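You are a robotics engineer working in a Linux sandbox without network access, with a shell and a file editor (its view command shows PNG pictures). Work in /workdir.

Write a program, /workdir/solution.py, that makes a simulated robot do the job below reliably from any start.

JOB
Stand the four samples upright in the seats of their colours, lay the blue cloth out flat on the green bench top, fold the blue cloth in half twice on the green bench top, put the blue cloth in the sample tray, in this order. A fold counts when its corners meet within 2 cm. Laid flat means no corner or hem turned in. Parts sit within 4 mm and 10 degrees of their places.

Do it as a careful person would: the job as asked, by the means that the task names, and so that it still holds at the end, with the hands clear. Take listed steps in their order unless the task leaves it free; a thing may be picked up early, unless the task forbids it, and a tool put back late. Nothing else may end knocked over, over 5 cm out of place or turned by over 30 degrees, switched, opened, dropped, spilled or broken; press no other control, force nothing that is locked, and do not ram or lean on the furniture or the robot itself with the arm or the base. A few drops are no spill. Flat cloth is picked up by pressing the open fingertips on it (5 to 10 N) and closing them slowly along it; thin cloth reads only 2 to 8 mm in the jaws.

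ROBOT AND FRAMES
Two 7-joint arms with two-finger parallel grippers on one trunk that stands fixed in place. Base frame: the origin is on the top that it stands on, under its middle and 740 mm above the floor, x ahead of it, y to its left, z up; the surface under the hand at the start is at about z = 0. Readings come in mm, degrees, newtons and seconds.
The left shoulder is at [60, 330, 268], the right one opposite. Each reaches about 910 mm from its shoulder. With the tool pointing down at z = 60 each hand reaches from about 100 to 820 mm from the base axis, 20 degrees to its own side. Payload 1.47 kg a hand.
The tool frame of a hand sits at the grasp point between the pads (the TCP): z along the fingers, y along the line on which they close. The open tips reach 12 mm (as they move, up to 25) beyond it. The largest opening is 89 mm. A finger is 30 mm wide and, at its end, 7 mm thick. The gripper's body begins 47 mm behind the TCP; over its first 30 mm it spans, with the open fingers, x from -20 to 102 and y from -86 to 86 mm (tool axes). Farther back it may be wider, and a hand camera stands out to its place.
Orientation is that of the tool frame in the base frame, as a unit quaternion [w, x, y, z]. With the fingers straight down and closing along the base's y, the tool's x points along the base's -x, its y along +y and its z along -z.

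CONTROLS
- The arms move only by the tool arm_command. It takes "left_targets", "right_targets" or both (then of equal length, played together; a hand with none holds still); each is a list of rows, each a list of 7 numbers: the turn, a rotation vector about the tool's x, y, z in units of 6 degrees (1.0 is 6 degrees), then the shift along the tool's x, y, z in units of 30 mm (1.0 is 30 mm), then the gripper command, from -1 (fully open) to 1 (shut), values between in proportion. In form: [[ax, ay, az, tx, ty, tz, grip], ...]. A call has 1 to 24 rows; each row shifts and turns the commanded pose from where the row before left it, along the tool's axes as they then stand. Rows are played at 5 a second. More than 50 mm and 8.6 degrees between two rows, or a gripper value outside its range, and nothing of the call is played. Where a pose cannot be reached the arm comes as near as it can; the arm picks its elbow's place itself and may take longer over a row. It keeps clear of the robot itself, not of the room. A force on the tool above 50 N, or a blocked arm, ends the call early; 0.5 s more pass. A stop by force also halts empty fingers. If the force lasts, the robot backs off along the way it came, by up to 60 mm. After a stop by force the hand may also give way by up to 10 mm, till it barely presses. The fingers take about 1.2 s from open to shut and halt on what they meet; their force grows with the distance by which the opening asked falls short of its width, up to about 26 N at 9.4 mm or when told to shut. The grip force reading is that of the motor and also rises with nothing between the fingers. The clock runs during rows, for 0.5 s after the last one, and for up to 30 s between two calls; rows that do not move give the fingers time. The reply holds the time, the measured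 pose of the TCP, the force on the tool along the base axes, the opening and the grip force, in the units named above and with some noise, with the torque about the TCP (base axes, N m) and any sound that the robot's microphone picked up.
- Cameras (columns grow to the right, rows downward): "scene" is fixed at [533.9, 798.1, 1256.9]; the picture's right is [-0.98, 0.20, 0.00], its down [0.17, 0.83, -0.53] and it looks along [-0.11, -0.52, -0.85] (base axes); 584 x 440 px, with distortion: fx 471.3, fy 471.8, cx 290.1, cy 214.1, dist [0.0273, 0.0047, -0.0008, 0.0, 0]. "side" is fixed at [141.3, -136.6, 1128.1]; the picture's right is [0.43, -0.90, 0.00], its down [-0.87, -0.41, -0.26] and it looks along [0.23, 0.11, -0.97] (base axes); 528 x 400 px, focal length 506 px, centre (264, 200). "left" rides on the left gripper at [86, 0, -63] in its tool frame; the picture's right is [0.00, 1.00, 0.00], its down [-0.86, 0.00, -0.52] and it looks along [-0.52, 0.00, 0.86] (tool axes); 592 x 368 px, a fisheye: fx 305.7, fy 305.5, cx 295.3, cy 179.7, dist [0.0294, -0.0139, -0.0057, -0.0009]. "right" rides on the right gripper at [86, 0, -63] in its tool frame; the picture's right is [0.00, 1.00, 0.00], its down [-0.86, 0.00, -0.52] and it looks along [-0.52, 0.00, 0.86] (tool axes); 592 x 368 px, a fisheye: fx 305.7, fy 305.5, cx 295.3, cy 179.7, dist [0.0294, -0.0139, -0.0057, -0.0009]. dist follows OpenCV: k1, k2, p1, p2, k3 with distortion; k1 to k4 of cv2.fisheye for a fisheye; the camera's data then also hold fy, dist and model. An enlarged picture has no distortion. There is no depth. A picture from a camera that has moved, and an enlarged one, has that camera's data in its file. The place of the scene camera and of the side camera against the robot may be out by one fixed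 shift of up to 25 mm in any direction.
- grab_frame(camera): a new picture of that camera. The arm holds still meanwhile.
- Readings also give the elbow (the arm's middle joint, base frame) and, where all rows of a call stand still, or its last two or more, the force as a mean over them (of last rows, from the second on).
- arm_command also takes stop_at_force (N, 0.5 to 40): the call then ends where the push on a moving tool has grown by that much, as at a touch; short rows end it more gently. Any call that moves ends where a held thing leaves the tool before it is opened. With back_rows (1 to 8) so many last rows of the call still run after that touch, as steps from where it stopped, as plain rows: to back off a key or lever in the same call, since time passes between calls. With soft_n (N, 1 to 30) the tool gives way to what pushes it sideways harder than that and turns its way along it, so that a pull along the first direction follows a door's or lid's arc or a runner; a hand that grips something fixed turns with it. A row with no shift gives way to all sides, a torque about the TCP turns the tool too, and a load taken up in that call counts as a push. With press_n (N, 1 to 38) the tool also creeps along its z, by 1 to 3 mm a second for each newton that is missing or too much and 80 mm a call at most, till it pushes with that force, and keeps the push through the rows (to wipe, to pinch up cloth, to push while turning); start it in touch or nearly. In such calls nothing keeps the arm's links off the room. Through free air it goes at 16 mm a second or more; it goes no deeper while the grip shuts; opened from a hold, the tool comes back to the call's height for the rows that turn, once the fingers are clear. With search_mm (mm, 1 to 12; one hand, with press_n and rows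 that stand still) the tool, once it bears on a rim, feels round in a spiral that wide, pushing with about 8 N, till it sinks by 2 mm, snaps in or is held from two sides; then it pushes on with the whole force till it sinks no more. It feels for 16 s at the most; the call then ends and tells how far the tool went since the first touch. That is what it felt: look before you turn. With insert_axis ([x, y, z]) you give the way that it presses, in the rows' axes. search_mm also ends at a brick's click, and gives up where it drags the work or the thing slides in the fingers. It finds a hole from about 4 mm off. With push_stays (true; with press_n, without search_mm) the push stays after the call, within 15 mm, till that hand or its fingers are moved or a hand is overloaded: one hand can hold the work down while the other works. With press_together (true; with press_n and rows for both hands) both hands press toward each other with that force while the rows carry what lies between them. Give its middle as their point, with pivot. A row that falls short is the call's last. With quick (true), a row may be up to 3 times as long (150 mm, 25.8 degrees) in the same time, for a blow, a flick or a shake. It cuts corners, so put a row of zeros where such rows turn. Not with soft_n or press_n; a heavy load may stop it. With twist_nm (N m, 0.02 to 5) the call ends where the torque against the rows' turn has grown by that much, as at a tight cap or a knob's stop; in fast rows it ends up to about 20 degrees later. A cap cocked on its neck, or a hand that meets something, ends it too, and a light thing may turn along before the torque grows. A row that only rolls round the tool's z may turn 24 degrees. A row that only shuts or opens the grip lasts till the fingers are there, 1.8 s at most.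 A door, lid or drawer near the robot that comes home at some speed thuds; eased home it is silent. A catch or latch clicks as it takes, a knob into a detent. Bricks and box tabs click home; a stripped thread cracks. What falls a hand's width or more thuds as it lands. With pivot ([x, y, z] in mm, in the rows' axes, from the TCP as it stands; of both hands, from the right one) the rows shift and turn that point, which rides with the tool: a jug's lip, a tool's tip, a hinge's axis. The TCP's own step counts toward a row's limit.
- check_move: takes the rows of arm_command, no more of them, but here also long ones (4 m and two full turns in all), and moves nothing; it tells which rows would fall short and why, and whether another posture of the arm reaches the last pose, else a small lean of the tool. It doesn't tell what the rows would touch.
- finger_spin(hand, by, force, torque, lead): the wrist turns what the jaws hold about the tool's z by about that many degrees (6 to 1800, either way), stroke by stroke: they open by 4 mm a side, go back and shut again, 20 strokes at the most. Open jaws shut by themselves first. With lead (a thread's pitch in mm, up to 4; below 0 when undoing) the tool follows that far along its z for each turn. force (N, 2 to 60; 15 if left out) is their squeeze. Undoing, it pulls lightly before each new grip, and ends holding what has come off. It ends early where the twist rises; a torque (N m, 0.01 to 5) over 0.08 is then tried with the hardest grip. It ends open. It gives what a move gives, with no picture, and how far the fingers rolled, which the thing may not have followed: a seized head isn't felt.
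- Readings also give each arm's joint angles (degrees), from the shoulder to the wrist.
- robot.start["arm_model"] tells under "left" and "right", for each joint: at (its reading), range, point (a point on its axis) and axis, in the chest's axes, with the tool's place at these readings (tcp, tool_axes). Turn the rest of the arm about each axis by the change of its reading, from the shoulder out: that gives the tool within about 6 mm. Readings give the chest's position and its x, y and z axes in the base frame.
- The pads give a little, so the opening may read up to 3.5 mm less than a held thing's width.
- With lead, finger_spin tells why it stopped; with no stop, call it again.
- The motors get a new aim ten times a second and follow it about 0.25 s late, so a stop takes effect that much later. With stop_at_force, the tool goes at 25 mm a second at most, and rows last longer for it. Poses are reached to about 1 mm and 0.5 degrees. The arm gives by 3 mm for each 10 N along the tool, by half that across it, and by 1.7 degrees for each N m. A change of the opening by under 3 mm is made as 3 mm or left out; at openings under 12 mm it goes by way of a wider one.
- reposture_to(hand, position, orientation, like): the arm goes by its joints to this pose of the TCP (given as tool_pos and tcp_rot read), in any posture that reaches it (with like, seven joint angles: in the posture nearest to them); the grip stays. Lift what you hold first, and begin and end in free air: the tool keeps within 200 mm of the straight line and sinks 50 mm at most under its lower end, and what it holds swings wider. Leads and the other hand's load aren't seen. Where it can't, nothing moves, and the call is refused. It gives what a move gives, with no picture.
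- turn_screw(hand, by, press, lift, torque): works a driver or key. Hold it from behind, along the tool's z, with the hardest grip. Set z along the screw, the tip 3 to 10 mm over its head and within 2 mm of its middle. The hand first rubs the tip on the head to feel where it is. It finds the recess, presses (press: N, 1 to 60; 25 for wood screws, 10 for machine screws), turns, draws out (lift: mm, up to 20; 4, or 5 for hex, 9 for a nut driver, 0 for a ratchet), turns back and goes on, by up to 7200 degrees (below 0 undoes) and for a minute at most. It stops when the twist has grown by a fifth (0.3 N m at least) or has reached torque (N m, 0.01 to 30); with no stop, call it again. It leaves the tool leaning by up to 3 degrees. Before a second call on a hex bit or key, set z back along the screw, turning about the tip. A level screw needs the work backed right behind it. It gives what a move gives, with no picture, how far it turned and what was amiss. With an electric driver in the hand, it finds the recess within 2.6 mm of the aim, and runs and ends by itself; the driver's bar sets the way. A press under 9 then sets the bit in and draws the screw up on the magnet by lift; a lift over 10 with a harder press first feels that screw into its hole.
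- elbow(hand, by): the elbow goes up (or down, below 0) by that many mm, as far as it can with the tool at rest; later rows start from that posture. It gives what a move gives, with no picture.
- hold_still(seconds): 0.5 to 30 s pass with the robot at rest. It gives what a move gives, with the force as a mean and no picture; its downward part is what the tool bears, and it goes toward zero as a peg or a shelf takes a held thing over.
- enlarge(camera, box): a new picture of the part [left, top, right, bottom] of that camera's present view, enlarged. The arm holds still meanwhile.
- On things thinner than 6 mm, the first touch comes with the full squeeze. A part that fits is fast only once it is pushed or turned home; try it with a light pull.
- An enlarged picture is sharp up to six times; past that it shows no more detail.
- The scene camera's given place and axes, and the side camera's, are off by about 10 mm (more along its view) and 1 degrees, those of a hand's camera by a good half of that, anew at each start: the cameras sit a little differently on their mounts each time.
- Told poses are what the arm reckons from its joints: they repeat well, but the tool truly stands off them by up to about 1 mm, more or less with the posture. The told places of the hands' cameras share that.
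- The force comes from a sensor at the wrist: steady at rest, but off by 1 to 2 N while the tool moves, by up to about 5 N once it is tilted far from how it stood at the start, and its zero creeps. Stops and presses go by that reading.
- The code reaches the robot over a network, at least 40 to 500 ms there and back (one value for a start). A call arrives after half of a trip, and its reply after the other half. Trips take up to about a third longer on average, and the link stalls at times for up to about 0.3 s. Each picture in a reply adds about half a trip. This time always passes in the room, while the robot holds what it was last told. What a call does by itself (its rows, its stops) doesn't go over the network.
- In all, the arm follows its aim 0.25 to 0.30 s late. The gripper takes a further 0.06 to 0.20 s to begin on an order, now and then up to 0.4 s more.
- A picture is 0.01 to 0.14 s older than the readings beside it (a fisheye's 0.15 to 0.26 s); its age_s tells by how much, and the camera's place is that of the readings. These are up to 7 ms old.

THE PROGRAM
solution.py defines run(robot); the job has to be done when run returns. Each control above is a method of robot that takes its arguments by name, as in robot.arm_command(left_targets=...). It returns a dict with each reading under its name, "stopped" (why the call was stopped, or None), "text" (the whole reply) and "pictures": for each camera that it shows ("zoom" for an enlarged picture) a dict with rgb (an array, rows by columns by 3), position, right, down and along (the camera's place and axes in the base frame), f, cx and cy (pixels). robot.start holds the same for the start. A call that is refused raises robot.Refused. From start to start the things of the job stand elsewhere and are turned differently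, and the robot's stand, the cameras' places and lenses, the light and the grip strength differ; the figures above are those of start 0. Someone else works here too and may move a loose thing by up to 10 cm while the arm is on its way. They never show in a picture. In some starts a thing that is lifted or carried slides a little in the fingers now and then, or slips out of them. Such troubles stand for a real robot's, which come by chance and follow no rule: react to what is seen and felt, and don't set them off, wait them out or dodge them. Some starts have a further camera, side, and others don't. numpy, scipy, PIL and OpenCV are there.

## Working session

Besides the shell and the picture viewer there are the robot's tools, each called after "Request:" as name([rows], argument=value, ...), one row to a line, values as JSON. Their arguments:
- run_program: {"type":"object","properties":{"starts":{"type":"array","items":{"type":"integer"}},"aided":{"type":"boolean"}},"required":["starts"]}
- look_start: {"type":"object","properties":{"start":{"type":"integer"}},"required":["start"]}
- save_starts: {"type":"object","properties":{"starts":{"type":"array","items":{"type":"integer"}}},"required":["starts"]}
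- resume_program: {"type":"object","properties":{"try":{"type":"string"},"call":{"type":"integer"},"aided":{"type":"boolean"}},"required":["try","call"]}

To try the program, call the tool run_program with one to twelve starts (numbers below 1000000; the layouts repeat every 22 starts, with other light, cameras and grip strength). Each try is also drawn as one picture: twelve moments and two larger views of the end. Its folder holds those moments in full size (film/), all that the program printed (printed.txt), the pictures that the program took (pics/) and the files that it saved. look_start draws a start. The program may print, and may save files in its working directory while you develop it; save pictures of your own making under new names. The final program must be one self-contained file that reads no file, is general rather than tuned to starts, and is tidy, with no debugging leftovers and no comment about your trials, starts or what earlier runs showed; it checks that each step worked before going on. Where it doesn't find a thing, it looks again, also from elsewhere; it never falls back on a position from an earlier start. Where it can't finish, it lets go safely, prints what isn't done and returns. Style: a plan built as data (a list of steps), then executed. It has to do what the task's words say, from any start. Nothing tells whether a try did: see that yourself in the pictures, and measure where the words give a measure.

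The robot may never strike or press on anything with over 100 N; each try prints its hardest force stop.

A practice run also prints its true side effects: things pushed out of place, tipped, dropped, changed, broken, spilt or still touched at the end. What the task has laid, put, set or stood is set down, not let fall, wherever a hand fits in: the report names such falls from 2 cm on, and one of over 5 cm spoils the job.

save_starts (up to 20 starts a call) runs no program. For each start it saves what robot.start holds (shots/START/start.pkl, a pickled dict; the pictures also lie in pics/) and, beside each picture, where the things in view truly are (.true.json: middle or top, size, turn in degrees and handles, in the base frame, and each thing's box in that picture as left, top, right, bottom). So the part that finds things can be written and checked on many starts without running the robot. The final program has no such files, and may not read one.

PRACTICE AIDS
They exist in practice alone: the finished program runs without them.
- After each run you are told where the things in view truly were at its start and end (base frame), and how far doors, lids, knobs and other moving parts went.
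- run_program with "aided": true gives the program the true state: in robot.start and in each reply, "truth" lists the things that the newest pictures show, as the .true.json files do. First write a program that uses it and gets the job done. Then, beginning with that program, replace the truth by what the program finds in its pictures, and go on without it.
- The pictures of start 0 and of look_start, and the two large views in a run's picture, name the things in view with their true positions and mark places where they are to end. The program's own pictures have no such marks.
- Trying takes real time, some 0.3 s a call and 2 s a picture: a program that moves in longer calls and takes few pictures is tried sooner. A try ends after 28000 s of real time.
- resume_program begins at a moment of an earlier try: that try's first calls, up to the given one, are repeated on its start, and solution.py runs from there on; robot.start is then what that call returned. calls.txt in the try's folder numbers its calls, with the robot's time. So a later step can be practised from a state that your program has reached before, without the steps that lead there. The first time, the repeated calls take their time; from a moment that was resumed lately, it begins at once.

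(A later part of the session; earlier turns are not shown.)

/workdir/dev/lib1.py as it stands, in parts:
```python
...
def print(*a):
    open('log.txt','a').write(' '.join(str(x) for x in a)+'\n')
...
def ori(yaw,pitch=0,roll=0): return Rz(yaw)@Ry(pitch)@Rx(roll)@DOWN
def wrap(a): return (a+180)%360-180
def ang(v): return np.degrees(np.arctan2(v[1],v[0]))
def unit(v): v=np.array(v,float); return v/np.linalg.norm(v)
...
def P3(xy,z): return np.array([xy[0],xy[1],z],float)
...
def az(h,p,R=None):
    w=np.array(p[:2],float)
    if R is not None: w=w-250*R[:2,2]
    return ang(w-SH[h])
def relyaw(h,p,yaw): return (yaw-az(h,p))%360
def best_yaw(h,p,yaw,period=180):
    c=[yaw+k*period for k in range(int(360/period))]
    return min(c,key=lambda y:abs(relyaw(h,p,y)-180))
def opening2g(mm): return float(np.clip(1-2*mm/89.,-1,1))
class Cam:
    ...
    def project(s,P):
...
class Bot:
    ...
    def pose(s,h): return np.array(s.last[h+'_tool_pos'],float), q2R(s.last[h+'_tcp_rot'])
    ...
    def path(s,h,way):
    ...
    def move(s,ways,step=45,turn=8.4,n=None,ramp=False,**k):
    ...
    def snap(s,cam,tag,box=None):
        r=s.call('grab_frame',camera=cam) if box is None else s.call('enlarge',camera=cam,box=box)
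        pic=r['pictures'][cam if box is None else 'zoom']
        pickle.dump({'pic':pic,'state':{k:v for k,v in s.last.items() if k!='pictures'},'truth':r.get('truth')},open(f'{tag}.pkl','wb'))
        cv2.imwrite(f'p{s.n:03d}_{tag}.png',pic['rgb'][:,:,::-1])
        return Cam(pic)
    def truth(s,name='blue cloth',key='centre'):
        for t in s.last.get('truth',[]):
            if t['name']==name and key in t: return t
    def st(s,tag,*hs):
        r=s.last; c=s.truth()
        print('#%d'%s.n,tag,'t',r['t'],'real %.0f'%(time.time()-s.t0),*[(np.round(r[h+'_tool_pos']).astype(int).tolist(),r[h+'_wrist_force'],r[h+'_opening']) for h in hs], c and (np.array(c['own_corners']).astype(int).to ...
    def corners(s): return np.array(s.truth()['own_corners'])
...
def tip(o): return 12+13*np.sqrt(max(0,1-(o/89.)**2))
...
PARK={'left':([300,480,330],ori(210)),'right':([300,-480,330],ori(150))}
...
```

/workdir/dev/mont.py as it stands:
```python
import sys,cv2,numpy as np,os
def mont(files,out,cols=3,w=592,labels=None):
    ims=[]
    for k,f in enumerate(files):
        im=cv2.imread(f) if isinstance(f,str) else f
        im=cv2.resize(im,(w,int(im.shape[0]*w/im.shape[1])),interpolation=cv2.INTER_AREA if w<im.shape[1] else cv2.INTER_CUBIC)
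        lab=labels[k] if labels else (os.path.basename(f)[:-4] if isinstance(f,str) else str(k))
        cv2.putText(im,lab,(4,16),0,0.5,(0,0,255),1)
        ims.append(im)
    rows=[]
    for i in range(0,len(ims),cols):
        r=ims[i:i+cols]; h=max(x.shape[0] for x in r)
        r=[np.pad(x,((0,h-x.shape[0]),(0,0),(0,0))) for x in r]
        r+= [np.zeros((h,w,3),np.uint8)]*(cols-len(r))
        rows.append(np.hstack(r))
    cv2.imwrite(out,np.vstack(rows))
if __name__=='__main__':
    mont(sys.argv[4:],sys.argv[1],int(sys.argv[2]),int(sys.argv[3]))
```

View /workdir/v/m.png

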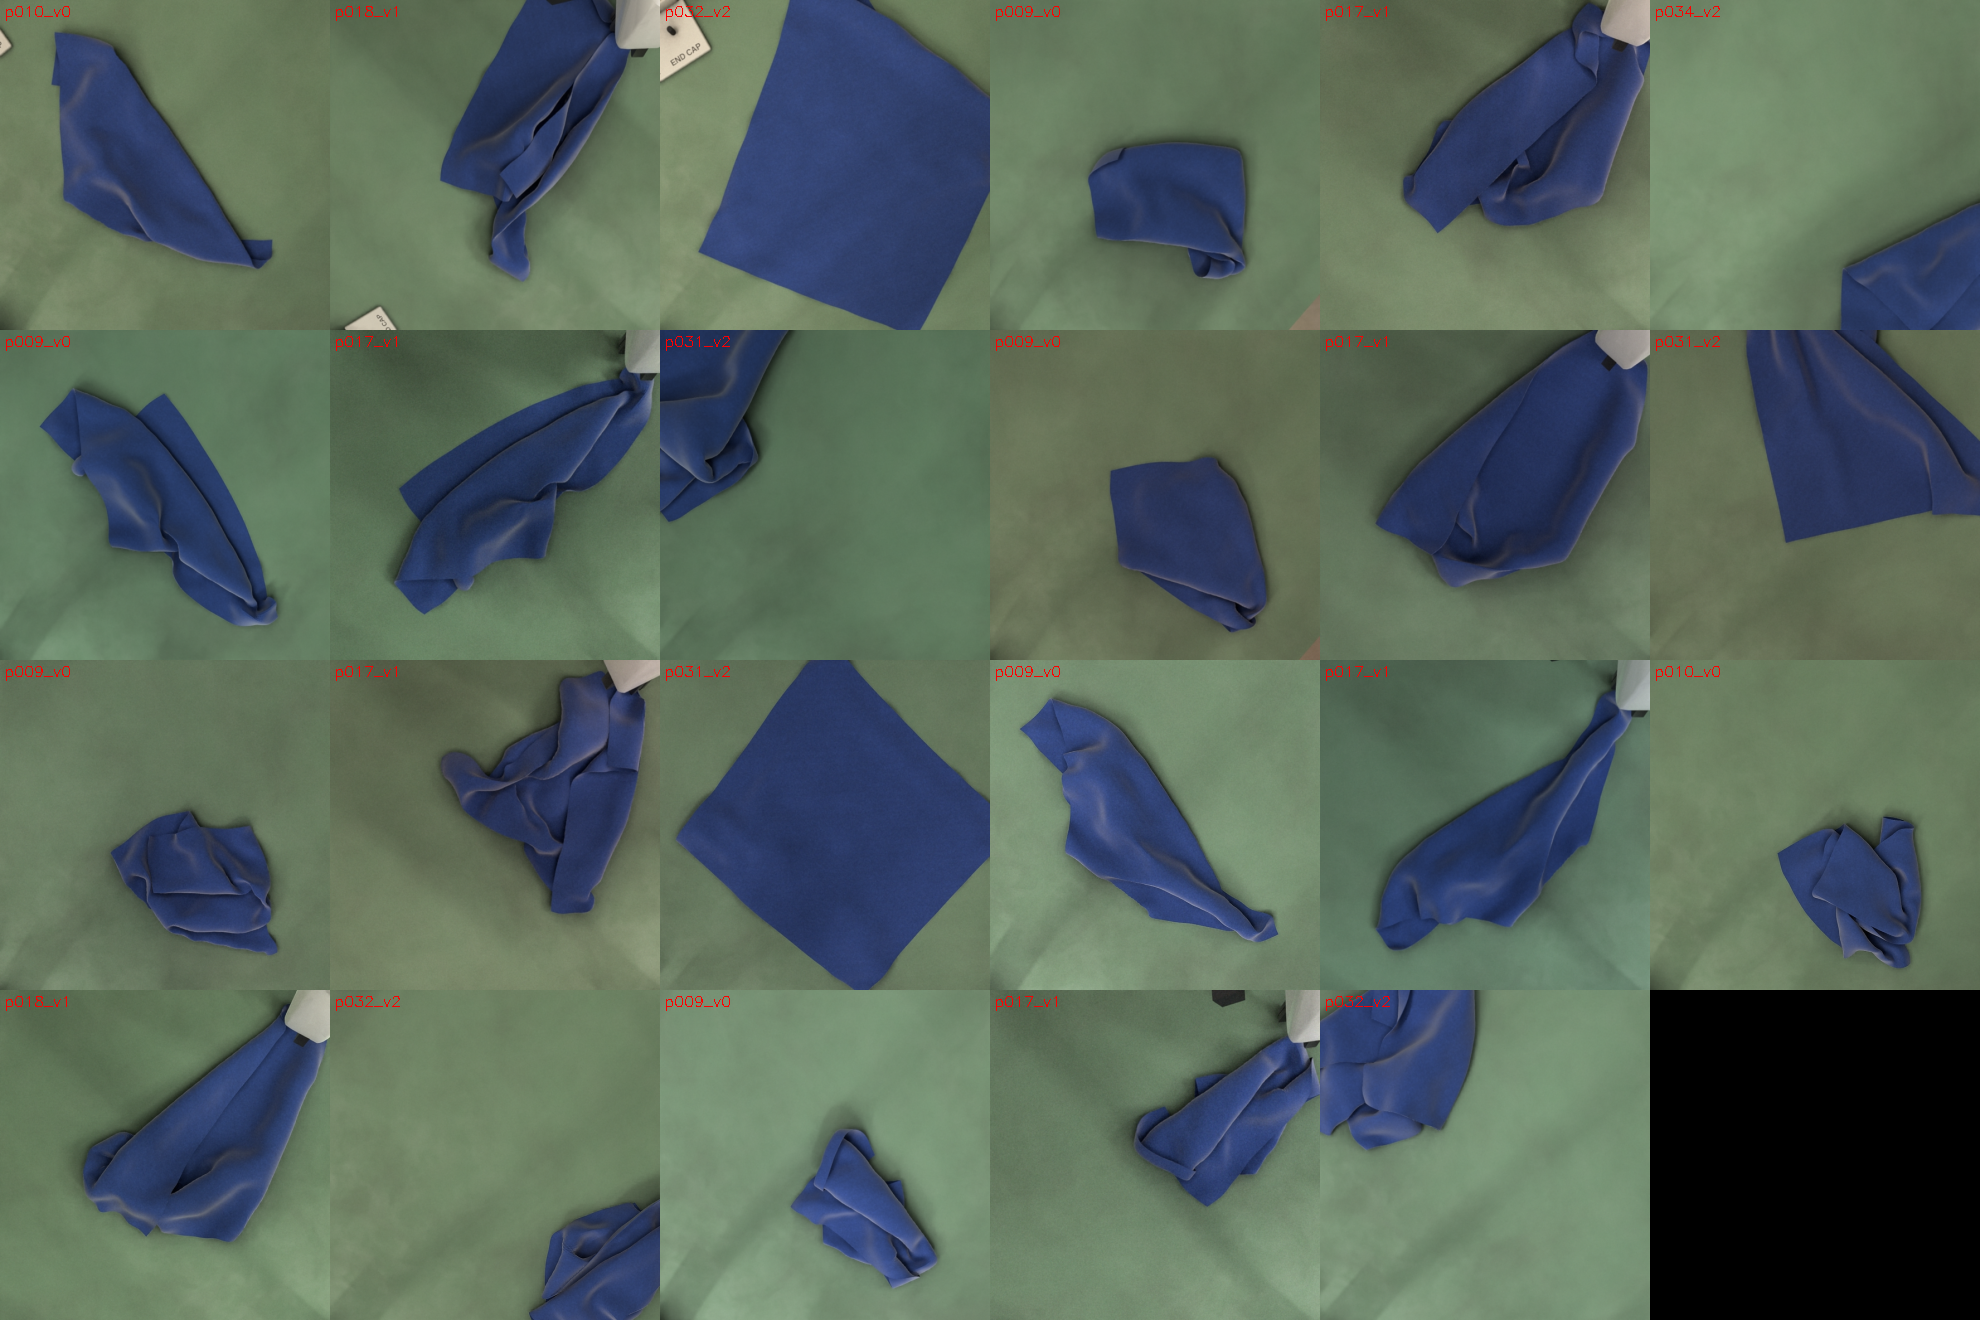

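```bash
cd /workdir; for s in 2 5 20 21 15 14; do echo == $s; grep -E "pressed|pinched|up t|lifted|stretched|laid2" runs/007_start$s/log.txt | sed 's/ real [0-9]*//; s/, /,/g' | cut -c1-210 | tail -n +2; done; python3 dev/mont.py v/m.png 3 600 runs/007_start{0,14,6}/p*_v2_f.png runs/007_start{0,14,6}/p*_hang.png
```

```text
== 2
#11 pressed t 28.8 ([349,-38,27],[-0.2,0.1,4.5],34.0) ([[370,-36,0],[378,-214,1],[343,-24,1],[375,-40,13]],0.26,43.0)
#12 pinched t 30.6 ([352,-43,27],[-0.5,1.3,5.2],2.0) ([[371,-37,0],[378,-213,1],[346,-31,0],[388,-41,16]],0.24,43.0)
#13 up t 33.5 ([391,98,436],[0.3,-0.1,-0.8],2.0) ([[390,157,70],[418,63,1],[361,50,198],[427,101,407]],0.14,421.0)
#19 pressed t 45.5 ([394,-174,238],[-0.3,0.1,-0.2],33.7) ([[394,39,1],[394,-8,1],[372,-146,1],[430,-288,15]],0.39,39.0)
#20 pinched t 47.5 ([393,-173,235],[-0.1,0.2,-0.2],22.4) ([[394,39,1],[394,-8,1],[372,-146,1],[430,-288,15]],0.39,39.0)
#22 lifted t 50.1 ([389,-156,236],[-0.3,0.1,0.0],0.0) ([385,-291,70],[-0.1,-0.3,-0.4],2.0) ([[394,39,1],[394,-8,1],[372,-146,1],[424,-282,49]],0.39,55.0)
#26 stretched t 69.3 ([330,183,358],[0.2,0.0,-0.2],0.0) ([332,-243,358],[0.1,-0.4,-0.6],2.0) ([[338,-177,1],[373,-160,1],[315,-290,121],[367,-240,332]],0.15,343.0)
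#28 laid2 t 74.6 ([540,178,30],[-0.2,-0.1,0.1],0.0) ([541,-240,30],[-0.6,-0.6,2.1],2.0) ([[327,-171,1],[384,-201,1],[328,-268,19],[571,-230,0]],0.3,34.0)
== 5
#11 pressed t 33.9 ([388,102,26],[-0.5,-0.9,5.6],34.5) ([[379,114,1],[504,4,2],[365,-286,1],[339,-43,1]],0.39,43.0)
#12 pinched t 36.0 ([394,97,25],[0.2,0.0,4.9],0.0) ([[392,98,0],[504,4,2],[365,-286,1],[339,-43,1]],0.39,42.0)
#13 up t 39.2 ([390,101,437],[-0.2,-0.2,0.0],0.0) ([[378,114,1],[504,4,2],[365,-286,1],[339,-43,1]],0.39,42.0)
#19 pressed t 54.3 ([491,-6,26],[-0.8,0.3,6.2],34.5) ([[378,114,1],[505,3,2],[365,-286,1],[339,-43,1]],0.39,42.0)
#20 pinched t 57.1 ([485,-10,26],[0.2,-0.3,5.8],2.1) ([[378,113,1],[487,-7,0],[365,-288,1],[339,-43,2]],0.4,40.0)
#22 lifted t 62.0 ([329,94,361],[0.2,-0.5,0.0],2.1) ([329,-154,360],[-0.3,0.0,-0.2],0.0) ([[290,165,148],[331,101,330],[428,123,1],[284,73,2]],0.19,345.0)
#23 stretched t 67.2 ([329,186,361],[-0.1,-0.3,-0.1],2.1) ([331,-245,360],[0.0,0.2,-0.2],0.0) ([[347,246,79],[330,193,330],[415,173,1],[280,82,1]],0.25,345.0)
#25 laid2 t 73.4 ([539,183,29],[0.0,-0.3,0.1],2.1) ([542,-242,30],[-0.2,0.2,0.2],0.0) ([[347,235,1],[542,192,1],[367,237,1],[245,106,2]],0.38,50.0)
== 20
#12 pressed t 29.4 ([348,-61,26],[-1.4,-1.7,8.4],34.4) ([[406,-97,1],[484,-166,1],[328,-304,1],[346,-50,3]],0.25,55.0)
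#13 pinched t 31.4 ([350,-68,26],[-1.3,-1.0,8.2],2.0) ([[404,-92,1],[484,-166,2],[328,-304,1],[351,-67,5]],0.25,53.0)
#14 up t 34.7 ([392,97,437],[0.2,-0.5,-0.3],2.0) ([[391,209,85],[394,22,2],[386,66,153],[392,98,417]],0.16,421.0)
#20 pressed t 48.7 ([372,20,27],[-0.5,-0.3,4.6],34.4) ([[361,39,1],[384,-85,1],[372,-87,2],[391,-298,13]],0.4,42.0)
#21 pinched t 50.8 ([376,14,27],[-0.5,1.5,7.0],0.0) ([[361,40,1],[381,-82,1],[372,-87,1],[391,-298,13]],0.39,40.0)
#23 lifted t 55.4 ([330,94,360],[-0.1,0.1,0.1],0.0) ([330,-155,360],[0.1,-0.5,-0.3],2.0) ([[319,-65,1],[401,-146,2],[337,-219,73],[330,-154,340]],0.19,343.0)
#24 stretched t 60.5 ([332,186,360],[0.0,-0.3,0.2],0.0) ([330,-246,360],[-0.1,-0.5,-0.2],2.0) ([[292,-175,3],[408,-202,2],[348,-315,76],[331,-245,340]],0.19,344.0)
#26 laid2 t 66.4 ([540,180,30],[0.0,-0.1,0.4],0.0) ([542,-240,30],[-0.3,-0.9,0.5],2.0) ([[308,-178,1],[444,-223,2],[291,-281,5],[542,-239,10]],0.24,41.0)
== 21
#11 pressed t 27.8 ([323,-76,26],[-1.0,-1.1,7.1],34.5) ([[342,-104,0],[365,-215,1],[313,-65,1],[440,-124,5]],0.2,50.0)
#12 pinched t 29.6 ([328,-80,26],[-1.5,0.7,5.8],0.0) ([[341,-104,0],[365,-215,1],[326,-75,0],[440,-123,6]],0.21,48.0)
#13 up t 32.5 ([390,100,438],[-0.1,0.1,-0.1],0.0) ([[340,-103,1],[365,-215,1],[316,-64,1],[440,-123,5]],0.21,49.0)
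#19 pressed t 45.6 ([431,-116,26],[-1.2,1.2,6.7],34.5) ([[340,-102,1],[365,-215,1],[316,-61,1],[443,-124,1]],0.21,50.0)
#20 pinched t 47.4 ([425,-111,26],[0.0,0.0,4.6],0.7) ([[341,-101,1],[365,-215,1],[325,-58,1],[447,-129,2]],0.21,50.0)
#22 lifted t 52.7 ([330,65,360],[0.0,0.5,-0.1],0.7) ([328,-126,360],[0.1,-0.2,0.0],0.0) ([[319,139,49],[405,20,1],[337,36,124],[327,86,212]],0.11,340.0)
#24 stretched t 59.3 ([330,183,360],[-0.1,0.0,0.0],0.7) ([329,-244,360],[0.1,0.4,-0.1],0.0) ([[325,258,49],[404,129,1],[339,155,125],[330,204,212]],0.12,340.0)
#26 laid2 t 64.7 ([538,180,28],[0.1,0.1,0.1],0.0) ([540,-242,29],[0.2,0.2,0.0],0.0) ([[270,267,14],[362,114,2],[348,136,19],[426,191,7]],0.31,49.0)
== 15
#11 pressed t 25.1 ([406,125,26],[-0.8,-0.9,6.1],34.7) ([[397,137,3],[385,14,4],[383,-304,1],[369,-58,1]],0.35,39.0)
#12 pinched t 26.9 ([411,119,26],[-0.2,0.9,4.0],0.0) ([[410,118,1],[385,14,3],[383,-305,1],[369,-58,1]],0.35,39.0)
#13 up t 29.6 ([389,98,436],[-0.2,-0.3,-0.2],0.0) ([[402,128,16],[385,14,3],[383,-305,1],[369,-58,1]],0.35,39.0)
== 14
#11 pressed t 28.4 ([382,-67,27],[-1.7,-0.4,6.9],34.0) ([[383,-53,17],[443,-151,1],[360,-301,5],[361,-59,3]],0.26,44.0)
#12 pinched t 30.2 ([381,-73,26],[-0.3,0.4,6.1],1.7) ([[385,-74,10],[445,-149,1],[359,-301,5],[362,-58,0]],0.26,44.0)
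#13 up t 33.1 ([390,99,438],[0.0,0.2,0.0],1.7) ([[394,97,421],[464,165,136],[327,172,162],[339,154,361]],0.11,425.0)
#19 pressed t 45.6 ([497,-91,27],[-0.7,1.1,6.7],34.3) ([[394,-300,15],[512,-86,1],[279,-29,9],[347,-208,17]],0.33,46.0)
#20 pinched t 47.4 ([491,-92,29],[1.2,0.7,7.3],7.1) ([[394,-300,15],[507,-89,1],[281,-30,8],[351,-207,18]],0.33,45.0)
#22 lifted t 51.9 ([330,86,360],[0.1,-0.2,-0.2],1.7) ([330,-145,359],[0.0,-0.1,-0.3],1.7) ([[334,-142,343],[332,90,319],[284,74,1],[253,-173,3]],0.15,343.0)
#23 stretched t 53.9 ([330,106,360],[0.4,-2.3,-0.1],1.7) ([330,-166,359],[0.1,2.1,0.0],1.7) ([[333,-162,343],[333,110,319],[281,77,1],[258,-168,3]],0.14,343.0)
#25 laid2 t 59.2 ([540,103,30],[-0.9,-0.6,4.6],1.7) ([541,-162,29],[-0.3,-0.1,0.3],1.7) ([[545,-158,13],[545,115,1],[297,107,1],[287,-138,1]],0.72,16.0)
```

View /workdir/v/m.png

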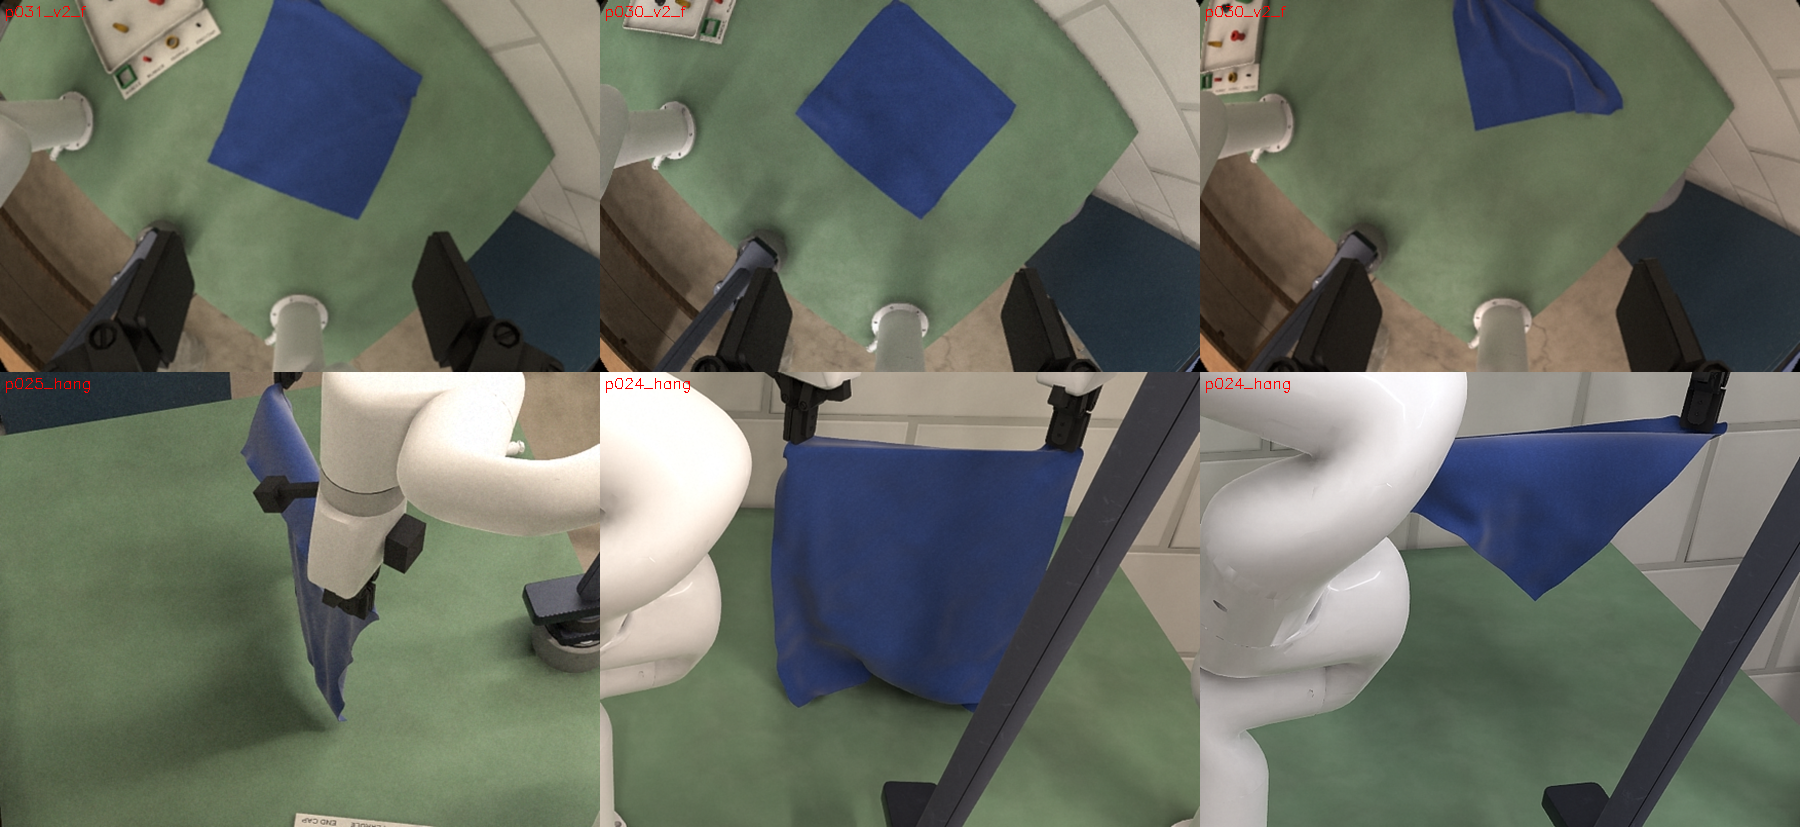

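```bash
cd /workdir; cat > dev/ortho.py <<'E'
import sys; sys.path.insert(0,'dev')
from lib1 import *
import builtins; print=builtins.print
from mont import mont
def ortho(c,x0,x1,y0,y1,res,z=0):
    X,Y=np.meshgrid(np.arange(x1,x0,-res),np.arange(y1,y0,-res),indexing='ij')
    uv=c.project(np.stack([X,Y,X*0+z],-1)).astype(np.float32)
    return cv2.remap(c.rgb,uv[...,0],uv[...,1],cv2.INTER_CUBIC)
def show(f,B=(120,680,-330,230),res=1.0,gain=1.5,grid=True):
    d=pickle.load(open(f,'rb')); c=Cam(d['pic'])
    o=np.clip(ortho(c,*B,res)[:,:,::-1]*gain,0,255).astype(np.uint8).copy()
    px=lambda p:(int((B[3]-p[1])/res),int((B[1]-p[0])/res))
    if grid:
      for x in range(0,800,100):
        for y in range(-500,500,100): cv2.drawMarker(o,px((x,y)),(255,255,255),0,6)
    for t in d['truth'] or []:
        if t['name']=='blue cloth':
            for k,p in enumerate(t['own_corners']): cv2.circle(o,px(p),4,(0,0,255),1); cv2.putText(o,str(k),px((p[0]+5,p[1]-5)),0,0.5,(0,255,255),1)
    return o
if __name__=='__main__':
    fs=sys.argv[3:]
    mont([show(f) for f in fs],'v/m.png',int(sys.argv[1]),int(sys.argv[2]),[f[5:-4] for f in fs])
E
python3 dev/ortho.py 3 600 runs/007_start{0,14}/v2_f.pkl runs/007_start14/v2.pkl; python3 - <<'E'
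import pickle
for s in (0,14):
    d=pickle.load(open(f'/workdir/runs/007_start{s}/v2.pkl','rb')); print([t for t in d['truth'] if t['name']=='blue cloth'], {k:v for k,v in d['pic'].items() if k!='rgb'},d['pic']['rgb'].shape)
E
grep -n enlarge runs/007_start0/calls.txt
```

```text
[{'name': 'blue cloth', 'centre': [428.0, -55.0, 2.0], 'corners': [[531.0, 146.0, 8.0], [200.0, 32.0, 5.0], [307.0, -261.0, 1.0], [592.0, -154.0, 11.0]], 'top_z': 17.0, 'own_corners': [[531.0, -149.0, 1.0], [543.0, 126.0, 1.0], [200.0, 32.0, 5.0], [307.0, -261.0, 1.0]], 'lies_open': 0.85}] {'position': array([389.4, -31.1, 560. ]), 'right': array([ 6.687e-01, -7.436e-01,  7.000e-04]), 'down': array([-0.7247, -0.6515,  0.2249]), 'along': array([-0.1668, -0.1509, -0.9744]), 'f': 782.2, 'cx': 308.0, 'cy': 504.8, 'age_s': 0.216} (592, 592, 3)
[{'name': 'blue cloth', 'centre': [388.0, -29.0, 3.0], 'corners': [[553.0, 129.0, 1.0], [267.0, 121.0, 1.0], [274.0, -191.0, 5.0], [558.0, -172.0, 4.0]], 'top_z': 17.0, 'own_corners': [[558.0, -172.0, 4.0], [553.0, 129.0, 1.0], [297.0, 107.0, 1.0], [287.0, -138.0, 1.0]], 'lies_open': 0.73}] {'position': array([391.1, -31. , 560.6]), 'right': array([ 6.730e-01, -7.397e-01, -4.000e-04]), 'down': array([-0.72  , -0.6552,  0.2285]), 'along': array([-0.1693, -0.1536, -0.9736]), 'f': 791.1, 'cx': 308.0, 'cy': 508.4, 'age_s': 0.232} (592, 592, 3)
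10:10 27.8 s enlarge
18:18 44.9 s enlarge
25:25 57.9 s enlarge
32:32 73.6 s enlarge
```

View /workdir/v/m.png

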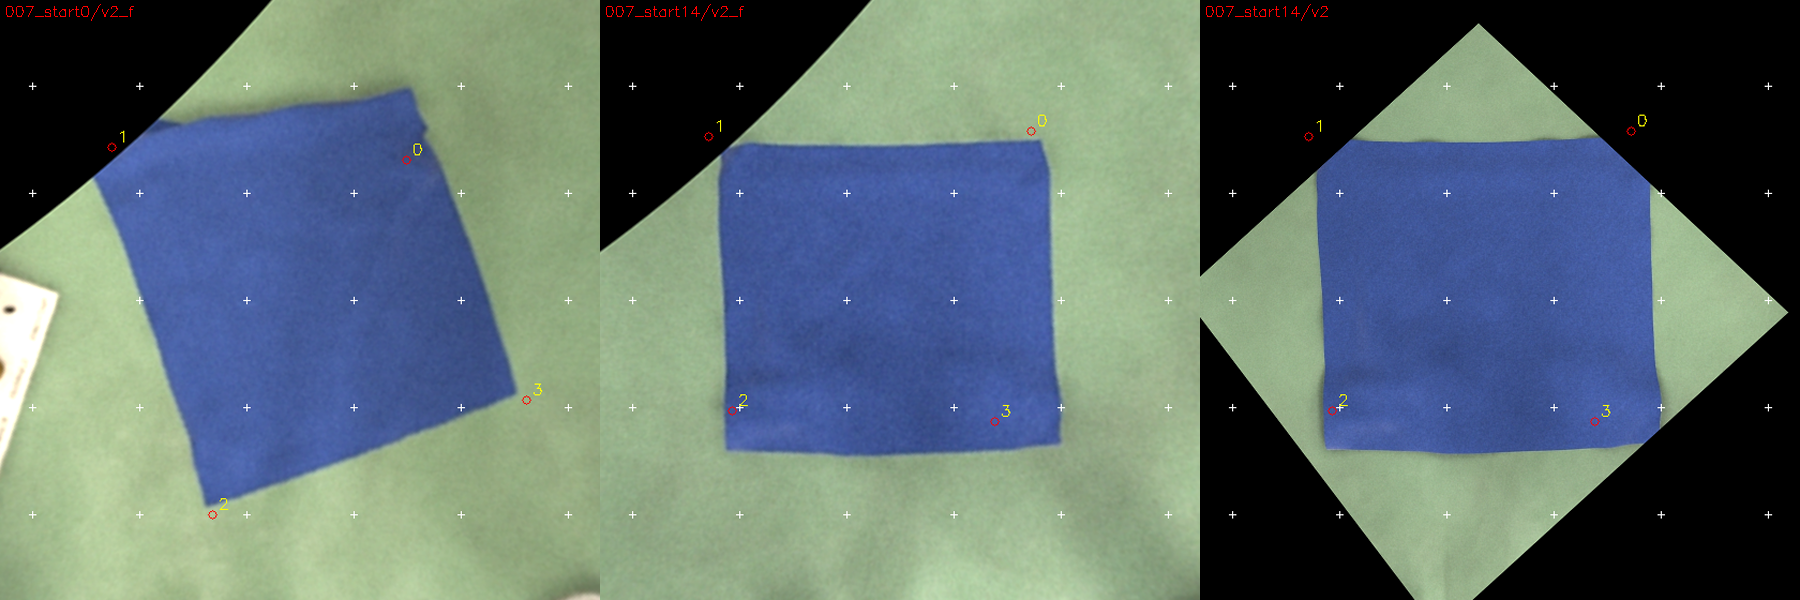

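```bash
cd /workdir; python3 - <<'E'
s=open('dev/lib1.py').read()
s+='''
def view2(b,h,c,tag,half=260):
    R=ori(az(h,c)+180,18); cam=P3(c,690)
    o='left' if h=='right' else 'right'
    b.move({h:[(cam-R@[86,0,-63],R,-1)],o:[PARK[o]]})
    f=Cam(dict(rgb=np.zeros((368,592,3)),position=cam,right=R[:,1],down=R@[-.856,0,-.517],along=R@[-.517,0,.856],f=305.7,cx=295.3,cy=179.7,model='fisheye'))
    z=b.snap(h,tag,[180,0,410,230]); b.st(tag)
    return z
def both(f): return {h:f(h) for h in('left','right')}
def pick_yaw(h,pts,yaws):
    best=max((0,180),key=lambda o:min(180-abs(relyaw(h,pts[0],yaws[0]+o)+(y-yaws[0])-(az(h,p)-az(h,pts[0]))-180) for p,y in zip(pts,yaws)))
    return best
def pinch3(b,spots,width=42,force=6,n=8):
    g=opening2g(width)
    b.move({h:[(P3(p,90),R,g),(P3(p,tip(width)+3),R,g)] for h,(p,R) in spots.items()})
    b.move({h:[(None,None,g)] for h in spots},n=2,press_n=force)
    b.move({h:[(None,None,1)] for h in spots},n=n,ramp=True,press_n=force); b.st('pinched',*spots)
'''
open('dev/lib1.py','w').write(s)
E
cat > dev/e5.py <<'E'
def run(robot):
    b=Bot(robot); C=b.corners()[:,:2]
    e=unit(C[2]-C[3]); n=np.array([e[1],-e[0]])
    d={'left':unit(n-e),'right':unit(n+e)}; c={'left':C[2],'right':C[3]}; S={'left':1,'right':-1}
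    yc=-30; yaw={}; yaw2={}
    for h in d:
        y0=ang(d[h])+90; y1=y0+wrap(-45*S[h]+90-y0)
        o=pick_yaw(h,[c[h],[560,yc+S[h]*130],[190,yc+S[h]*130]],[y0,y1,y1]); yaw[h]=y0+o; yaw2[h]=y1+o
    print(yaw,yaw2)
    b.move(both(lambda h:[(P3(c[h],200),ori(yaw[h]))]))
    pinch3(b,both(lambda h:(c[h]+23*d[h],ori(yaw[h]))))
    e=312/2-28
    b.move(both(lambda h:[(P3(c[h]+23*d[h]+[40,0],150),None),([520,yc+S[h]*e,410],ori(yaw2[h])),([585,yc+S[h]*e,405],None)]),step=35); b.st('hang','left','right')
    b.move(both(lambda h:[([520,yc+S[h]*e,345],None),([260,yc+S[h]*e,60],None),([200,yc+S[h]*e,30],None)]),step=30); b.st('laid','left','right')
    b.snap('left','a'); b.snap('right','b')
    b.move(both(lambda h:[(b.pose(h)[0]+[0,0,-2],None,opening2g(25))])); b.st('opened','left','right')
    b.snap('left','c'); b.snap('right','d')
    b.move(both(lambda h:[(b.pose(h)[0]+[-35,35*S[h],0],None)]),step=10); b.st('wiped','left','right')
    b.snap('left','e'); b.snap('right','f')
    b.move(both(lambda h:[(b.pose(h)[0]+[0,0,150],None)]))
    view2(b,'right',[370,-30],'v')
E
cat dev/lib1.py dev/e5.py > solution.py
```

```text
(no output)
```

Request:
resume_program(try="runs/007_start0", call=32, aided=true)

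```text
start 0: the program ran to its end; ended at 105 s after 17 calls; force stops 0; side effects: none; picture: runs/008_start0/film.png
truly, at the start (base frame, mm): green handle middle [409.0, 406.0, 30.0], turned -18.0 degrees; red runner middle [374.0, 317.0, 20.0], turned -18.0 degrees; brass ferrule middle [287.0, 341.0, 27.0], turned -18.0 degrees; black end cap middle [322.0, 429.0, 16.0], turned -18.0 degrees; blue cloth middle [226.0, -231.0, 23.0], its own corners [[221.0, -230.0, 1.0], [271.0, -331.0, 24.0], [280.0, -272.0, 63.0], [128.0, -118.0, 2.0]], 22% lying open; green bench top top [345.0, 95.0, 0.0], turned -90.0 degrees; sample tray top [352.0, 393.0, 4.0], turned -18.0 degrees; sample tray middle [343.0, 365.0, 14.0], turned -18.0 degrees
truly, at the end (base frame, mm): green handle middle [409.0, 406.0, 30.0], turned -18.0 degrees; red runner middle [374.0, 317.0, 20.0], turned -18.0 degrees; brass ferrule middle [287.0, 341.0, 27.0], turned -18.0 degrees; black end cap middle [322.0, 429.0, 16.0], turned -18.0 degrees; blue cloth middle [394.0, -147.0, 12.0], its own corners [[511.0, -249.0, 1.0], [447.0, -98.0, 1.0], [314.0, -150.0, 1.0], [188.0, -165.0, 1.0]], 35% lying open; green bench top top [345.0, 95.0, 0.0], turned -90.0 degrees; sample tray top [352.0, 393.0, 4.0], turned -18.0 degrees; sample tray middle [343.0, 365.0, 14.0], turned -18.0 degrees
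```

```bash
cd /workdir; R=$(ls -d runs/* | tail -1); echo $R; sed 's/ real [0-9]*//; s/, /,/g' $R/log.txt;  python3 dev/ortho.py 1 600 $R/v.pkl; cp v/m.png v/o.png; python3 dev/mont.py v/m.png 4 480 $R/p*_[a-f].png v/o.png
```

```text
runs/008_start0
{'left': np.float64(65.06157234454277),'right': np.float64(155.06157234454278)} {'left': np.float64(45.000000000000014),'right': np.float64(135.0)}
#4 pinched t 86.3 ([222,20,26],[1.2,-1.1,4.9],0.0) ([318,-239,25],[-0.2,1.2,5.0],2.0) ([[531,-149,1],[543,126,1],[217,20,0],[317,-242,0]],0.85,17.0)
#5 hang t 91.1 ([585,96,402],[0.2,0.1,0.1],0.0) ([586,-160,401],[0.1,0.0,-0.4],2.0) ([[647,-281,49],[512,-95,1],[514,-138,119],[580,-162,371]],0.14,387.0)
#6 laid t 96.3 ([200,98,29],[0.1,0.1,-0.1],0.0) ([201,-155,30],[0.3,-0.2,0.0],2.0) ([[511,-249,1],[447,-98,1],[314,-150,1],[195,-158,1]],0.35,46.0)
#9 opened t 97.9 ([200,99,28],[0.1,0.3,0.2],24.8) ([200,-156,28],[0.4,0.0,-0.1],24.8) ([[511,-249,1],[447,-98,1],[314,-150,1],[189,-164,1]],0.35,46.0)
  short by 40 left [40.9,-13.0,22.3,170.6,12.9,22.4,-84.5]
  short by 48 right [-107.8,22.9,148.7,177.4,-27.5,25.4,113.1]
#12 wiped t 98.9 ([193,106,28],[0.2,0.2,-0.1],24.8) ([199,-157,27],[0.3,0.1,-0.1],24.8) ([[511,-249,1],[447,-98,1],[314,-150,1],[189,-164,1]],0.35,46.0)
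#17 v t 105.2 ([[511,-249,1],[447,-98,1],[314,-150,1],[188,-165,1]],0.35,46.0)
```

View /workdir/v/m.png

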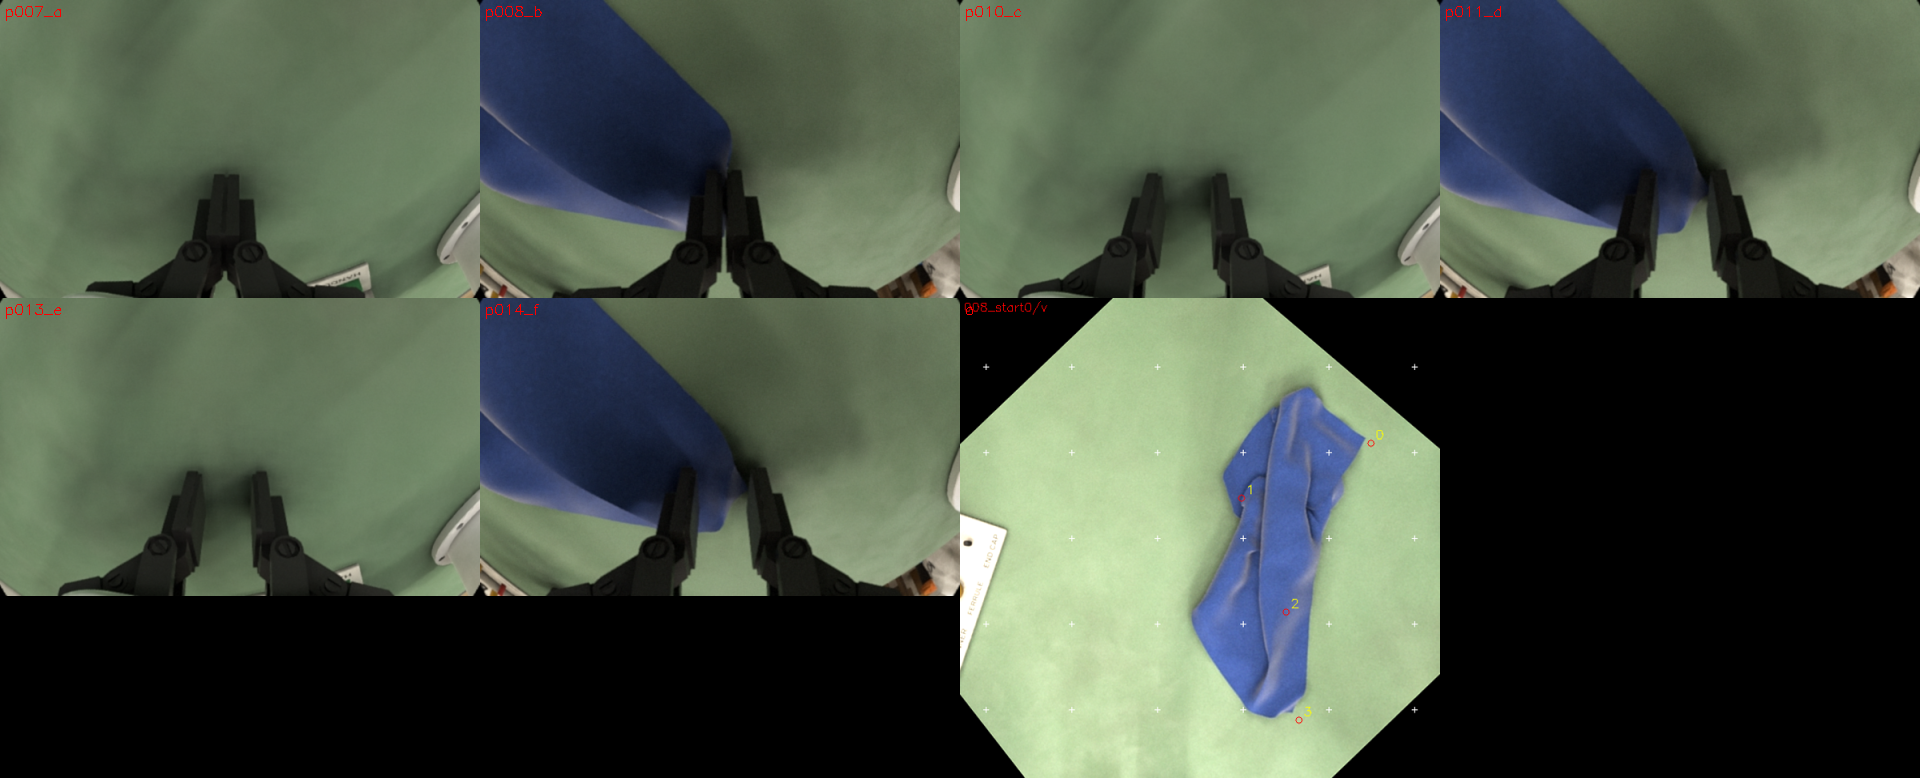

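```bash
cd /workdir; cat > dev/e6.py <<'E'
def run(robot):
    b=Bot(robot); C=b.corners()[:,:2]
    e=unit(C[2]-C[3]); n=np.array([e[1],-e[0]])
    K={'left':2,'right':3}; S={'left':1,'right':-1}
    first=True
    for name,angle,width,face,lat in [('par',0,44,4,10),('par',0,34,2,10),('par',0,44,-6,10),('par',0,28,2,5),('perp',90,44,4,10),('perp',90,34,-4,10),('diag',45,60,6,0),('diag',45,44,14,0),('d22',22,44,4,5)]:
        C=b.corners()[:,:2]; sp={}; D={}
        for h in K:
            u=-S[h]*e; d=u*np.cos(np.radians(angle))+n*np.sin(np.radians(angle)); w=n*np.cos(np.radians(angle))-u*np.sin(np.radians(angle))
            if angle>45: w=-w
            p=C[K[h]]+d*(face+width/2)+w*lat; sp[h]=(p,ori(best_yaw(h,p,ang(d)+90))); D[h]=d
        if first: b.move(both(lambda h:[(P3(sp[h][0],200),sp[h][1])])); first=False
        print(name,width,face,lat)
        pinch3(b,sp,width,n=6)
        b.move(both(lambda h:[(b.pose(h)[0]+[10,0,45],None)])); b.st('lift','left','right')
        b.move(both(lambda h:[(P3(sp[h][0],29),None)]))
        b.move(both(lambda h:[(None,None,opening2g(width))]))
        b.move(both(lambda h:[(b.pose(h)[0]+P3(-D[h]*10,5),None),(b.pose(h)[0]+P3(-D[h]*10,65),None)])); b.st('rel')
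    view2(b,'right',[370,-30],'v')
E
cat dev/lib1.py dev/e6.py > solution.py
```

```text
(no output)
```

Request:
resume_program(try="runs/007_start0", call=32, aided=true)

```text
start 0: the program ran to its end; ended at 216 s after 66 calls; force stops 0; side effects: none; picture: runs/009_start0/film.png
truly, at the start (base frame, mm): green handle middle [409.0, 406.0, 30.0], turned -18.0 degrees; red runner middle [374.0, 317.0, 20.0], turned -18.0 degrees; brass ferrule middle [287.0, 341.0, 27.0], turned -18.0 degrees; black end cap middle [322.0, 429.0, 16.0], turned -18.0 degrees; blue cloth middle [226.0, -231.0, 23.0], its own corners [[221.0, -230.0, 1.0], [271.0, -331.0, 24.0], [280.0, -272.0, 63.0], [128.0, -118.0, 2.0]], 22% lying open; green bench top top [345.0, 95.0, 0.0], turned -90.0 degrees; sample tray top [352.0, 393.0, 4.0], turned -18.0 degrees; sample tray middle [343.0, 365.0, 14.0], turned -18.0 degrees
truly, at the end (base frame, mm): green handle middle [409.0, 406.0, 30.0], turned -18.0 degrees; red runner middle [374.0, 317.0, 20.0], turned -18.0 degrees; brass ferrule middle [287.0, 341.0, 27.0], turned -18.0 degrees; black end cap middle [322.0, 429.0, 16.0], turned -18.0 degrees; blue cloth middle [370.0, -106.0, 3.0], its own corners [[539.0, -163.0, 1.0], [445.0, 96.0, 1.0], [187.0, -71.0, 1.0], [301.0, -294.0, 3.0]], 85% lying open; green bench top top [345.0, 95.0, 0.0], turned -90.0 degrees; sample tray top [352.0, 393.0, 4.0], turned -18.0 degrees; sample tray middle [343.0, 365.0, 14.0], turned -18.0 degrees
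```

```bash
cd /workdir; R=$(ls -d runs/* | tail -1); echo $R; sed -E 's/ real [0-9]*//; s/, /,/g; s/\[-?[0-9]+\.[0-9],-?[0-9]+\.[0-9],-?[0-9]+\.[0-9]\],//g' $R/log.txt
```

```text
runs/009_start0
par 44 4 10
#4 pinched t 87.9 ([220,10,26],0.0) ([308,-232,26],2.0) ([[532,-149,1],[541,124,1],[208,11,0],[302,-247,0]],0.82,18.0)
#5 lift t 89.2 ([230,10,68],0.0) ([317,-232,68],2.0) ([[532,-150,1],[538,123,1],[191,-4,2],[310,-240,29]],0.82,58.0)
#8 rel t 93.1 ([[532,-150,1],[538,123,1],[192,-1,3],[312,-270,1]],0.85,18.0)
par 34 2 10
#11 pinched t 103.1 ([208,-16,25],0.0) ([315,-249,26],2.0) ([[534,-150,1],[531,121,1],[200,-17,0],[311,-265,0]],0.83,19.0)
#12 lift t 104.3 ([218,-16,68],0.0) ([325,-249,69],2.0) ([[534,-150,1],[525,119,1],[187,-29,1],[319,-259,30]],0.83,58.0)
#15 rel t 109.4 ([[534,-150,1],[525,119,1],[187,-27,1],[322,-287,1]],0.85,20.0)
par 44 -6 10
#18 pinched t 116.0 ([204,-44,26],2.0) ([325,-265,30],4.4) ([[534,-150,1],[524,119,1],[197,-46,1],[320,-278,1]],0.83,20.0)
#19 lift t 117.0 ([213,-44,68],2.0) ([333,-265,71],2.8) ([[534,-150,1],[521,117,1],[207,-47,43],[326,-273,22]],0.81,58.0)
  short by 10 left [-13.3,-24.0,83.1,143.8,34.9,44.9,62.8]
  short by 8 right [-117.7,42.2,122.4,162.6,-45.2,53.2,23.5]
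#22 rel t 121.5 ([[534,-150,1],[521,117,1],[193,-37,1],[324,-289,1]],0.84,22.0)
par 28 2 5
#25 pinched t 132.1 ([204,-53,26],2.0) ([323,-270,26],6.8) ([[535,-151,1],[519,116,1],[198,-55,1],[321,-281,0]],0.83,22.0)
#26 lift t 133.1 ([214,-52,68],2.0) ([332,-270,69],5.6) ([[535,-151,1],[518,116,1],[208,-54,44],[325,-281,28]],0.81,59.0)
#29 rel t 137.4 ([[535,-151,1],[517,115,1],[189,-46,2],[325,-298,1]],0.85,23.0)
perp 44 4 10
#32 pinched t 149.7 ([218,-48,26],2.0) ([347,-279,26],2.4) ([[535,-153,1],[496,112,1],[203,-37,0],[343,-301,0]],0.82,21.0)
#33 lift t 150.7 ([227,-47,68],2.0) ([356,-279,68],2.4) ([[535,-153,1],[495,112,1],[208,-32,38],[347,-298,36]],0.79,57.0)
#36 rel t 154.5 ([[535,-153,1],[495,112,1],[186,-38,1],[323,-309,3]],0.86,21.0)
perp 34 -4 10
#39 pinched t 160.3 ([203,-43,26],2.0) ([333,-294,26],1.6) ([[536,-154,1],[484,108,1],[187,-38,0],[321,-301,0]],0.84,22.0)
#40 lift t 161.3 ([211,-43,68],2.0) ([342,-294,69],1.6) ([[536,-154,1],[483,108,1],[202,-32,30],[327,-296,37]],0.8,59.0)
#43 rel t 165.0 ([[536,-154,1],[483,108,1],[178,-43,1],[310,-311,1]],0.85,22.0)
diag 60 6 0
#46 pinched t 177.2 ([212,-60,26],2.4) ([325,-277,25],2.0) ([[536,-160,1],[467,100,1],[203,-57,0],[324,-284,0]],0.84,21.0)
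#47 lift t 178.2 ([221,-59,69],2.4) ([335,-278,69],2.0) ([[537,-160,1],[460,95,1],[217,-52,30],[333,-287,35]],0.8,64.0)
#50 rel t 182.1 ([[537,-161,1],[460,95,1],[171,-58,1],[308,-299,2]],0.86,22.0)
diag 44 14 0
#53 pinched t 193.5 ([203,-75,26],2.0) ([324,-266,26],2.0) ([[539,-164,1],[453,94,1],[194,-71,0],[314,-279,3]],0.82,25.0)
#54 lift t 194.5 ([213,-73,68],2.0) ([333,-266,69],2.0) ([[539,-164,1],[452,94,1],[202,-63,35],[325,-289,44]],0.8,66.0)
#57 rel t 198.2 ([[539,-164,1],[452,94,1],[177,-55,1],[305,-303,5]],0.85,24.0)
d22 44 4 5
#60 pinched t 205.2 ([200,-74,26],2.8) ([311,-275,25],2.0) ([[539,-163,1],[447,96,1],[191,-76,0],[308,-286,0]],0.83,23.0)
#61 lift t 206.2 ([210,-73,69],2.8) ([319,-275,68],2.0) ([[539,-163,1],[445,96,1],[204,-68,31],[317,-287,35]],0.81,64.0)
#64 rel t 211.1 ([[539,-163,1],[445,96,1],[187,-71,1],[301,-294,3]],0.85,27.0)
#66 v t 216.2 ([[539,-163,1],[445,96,1],[187,-71,1],[301,-294,3]],0.85,27.0)
```

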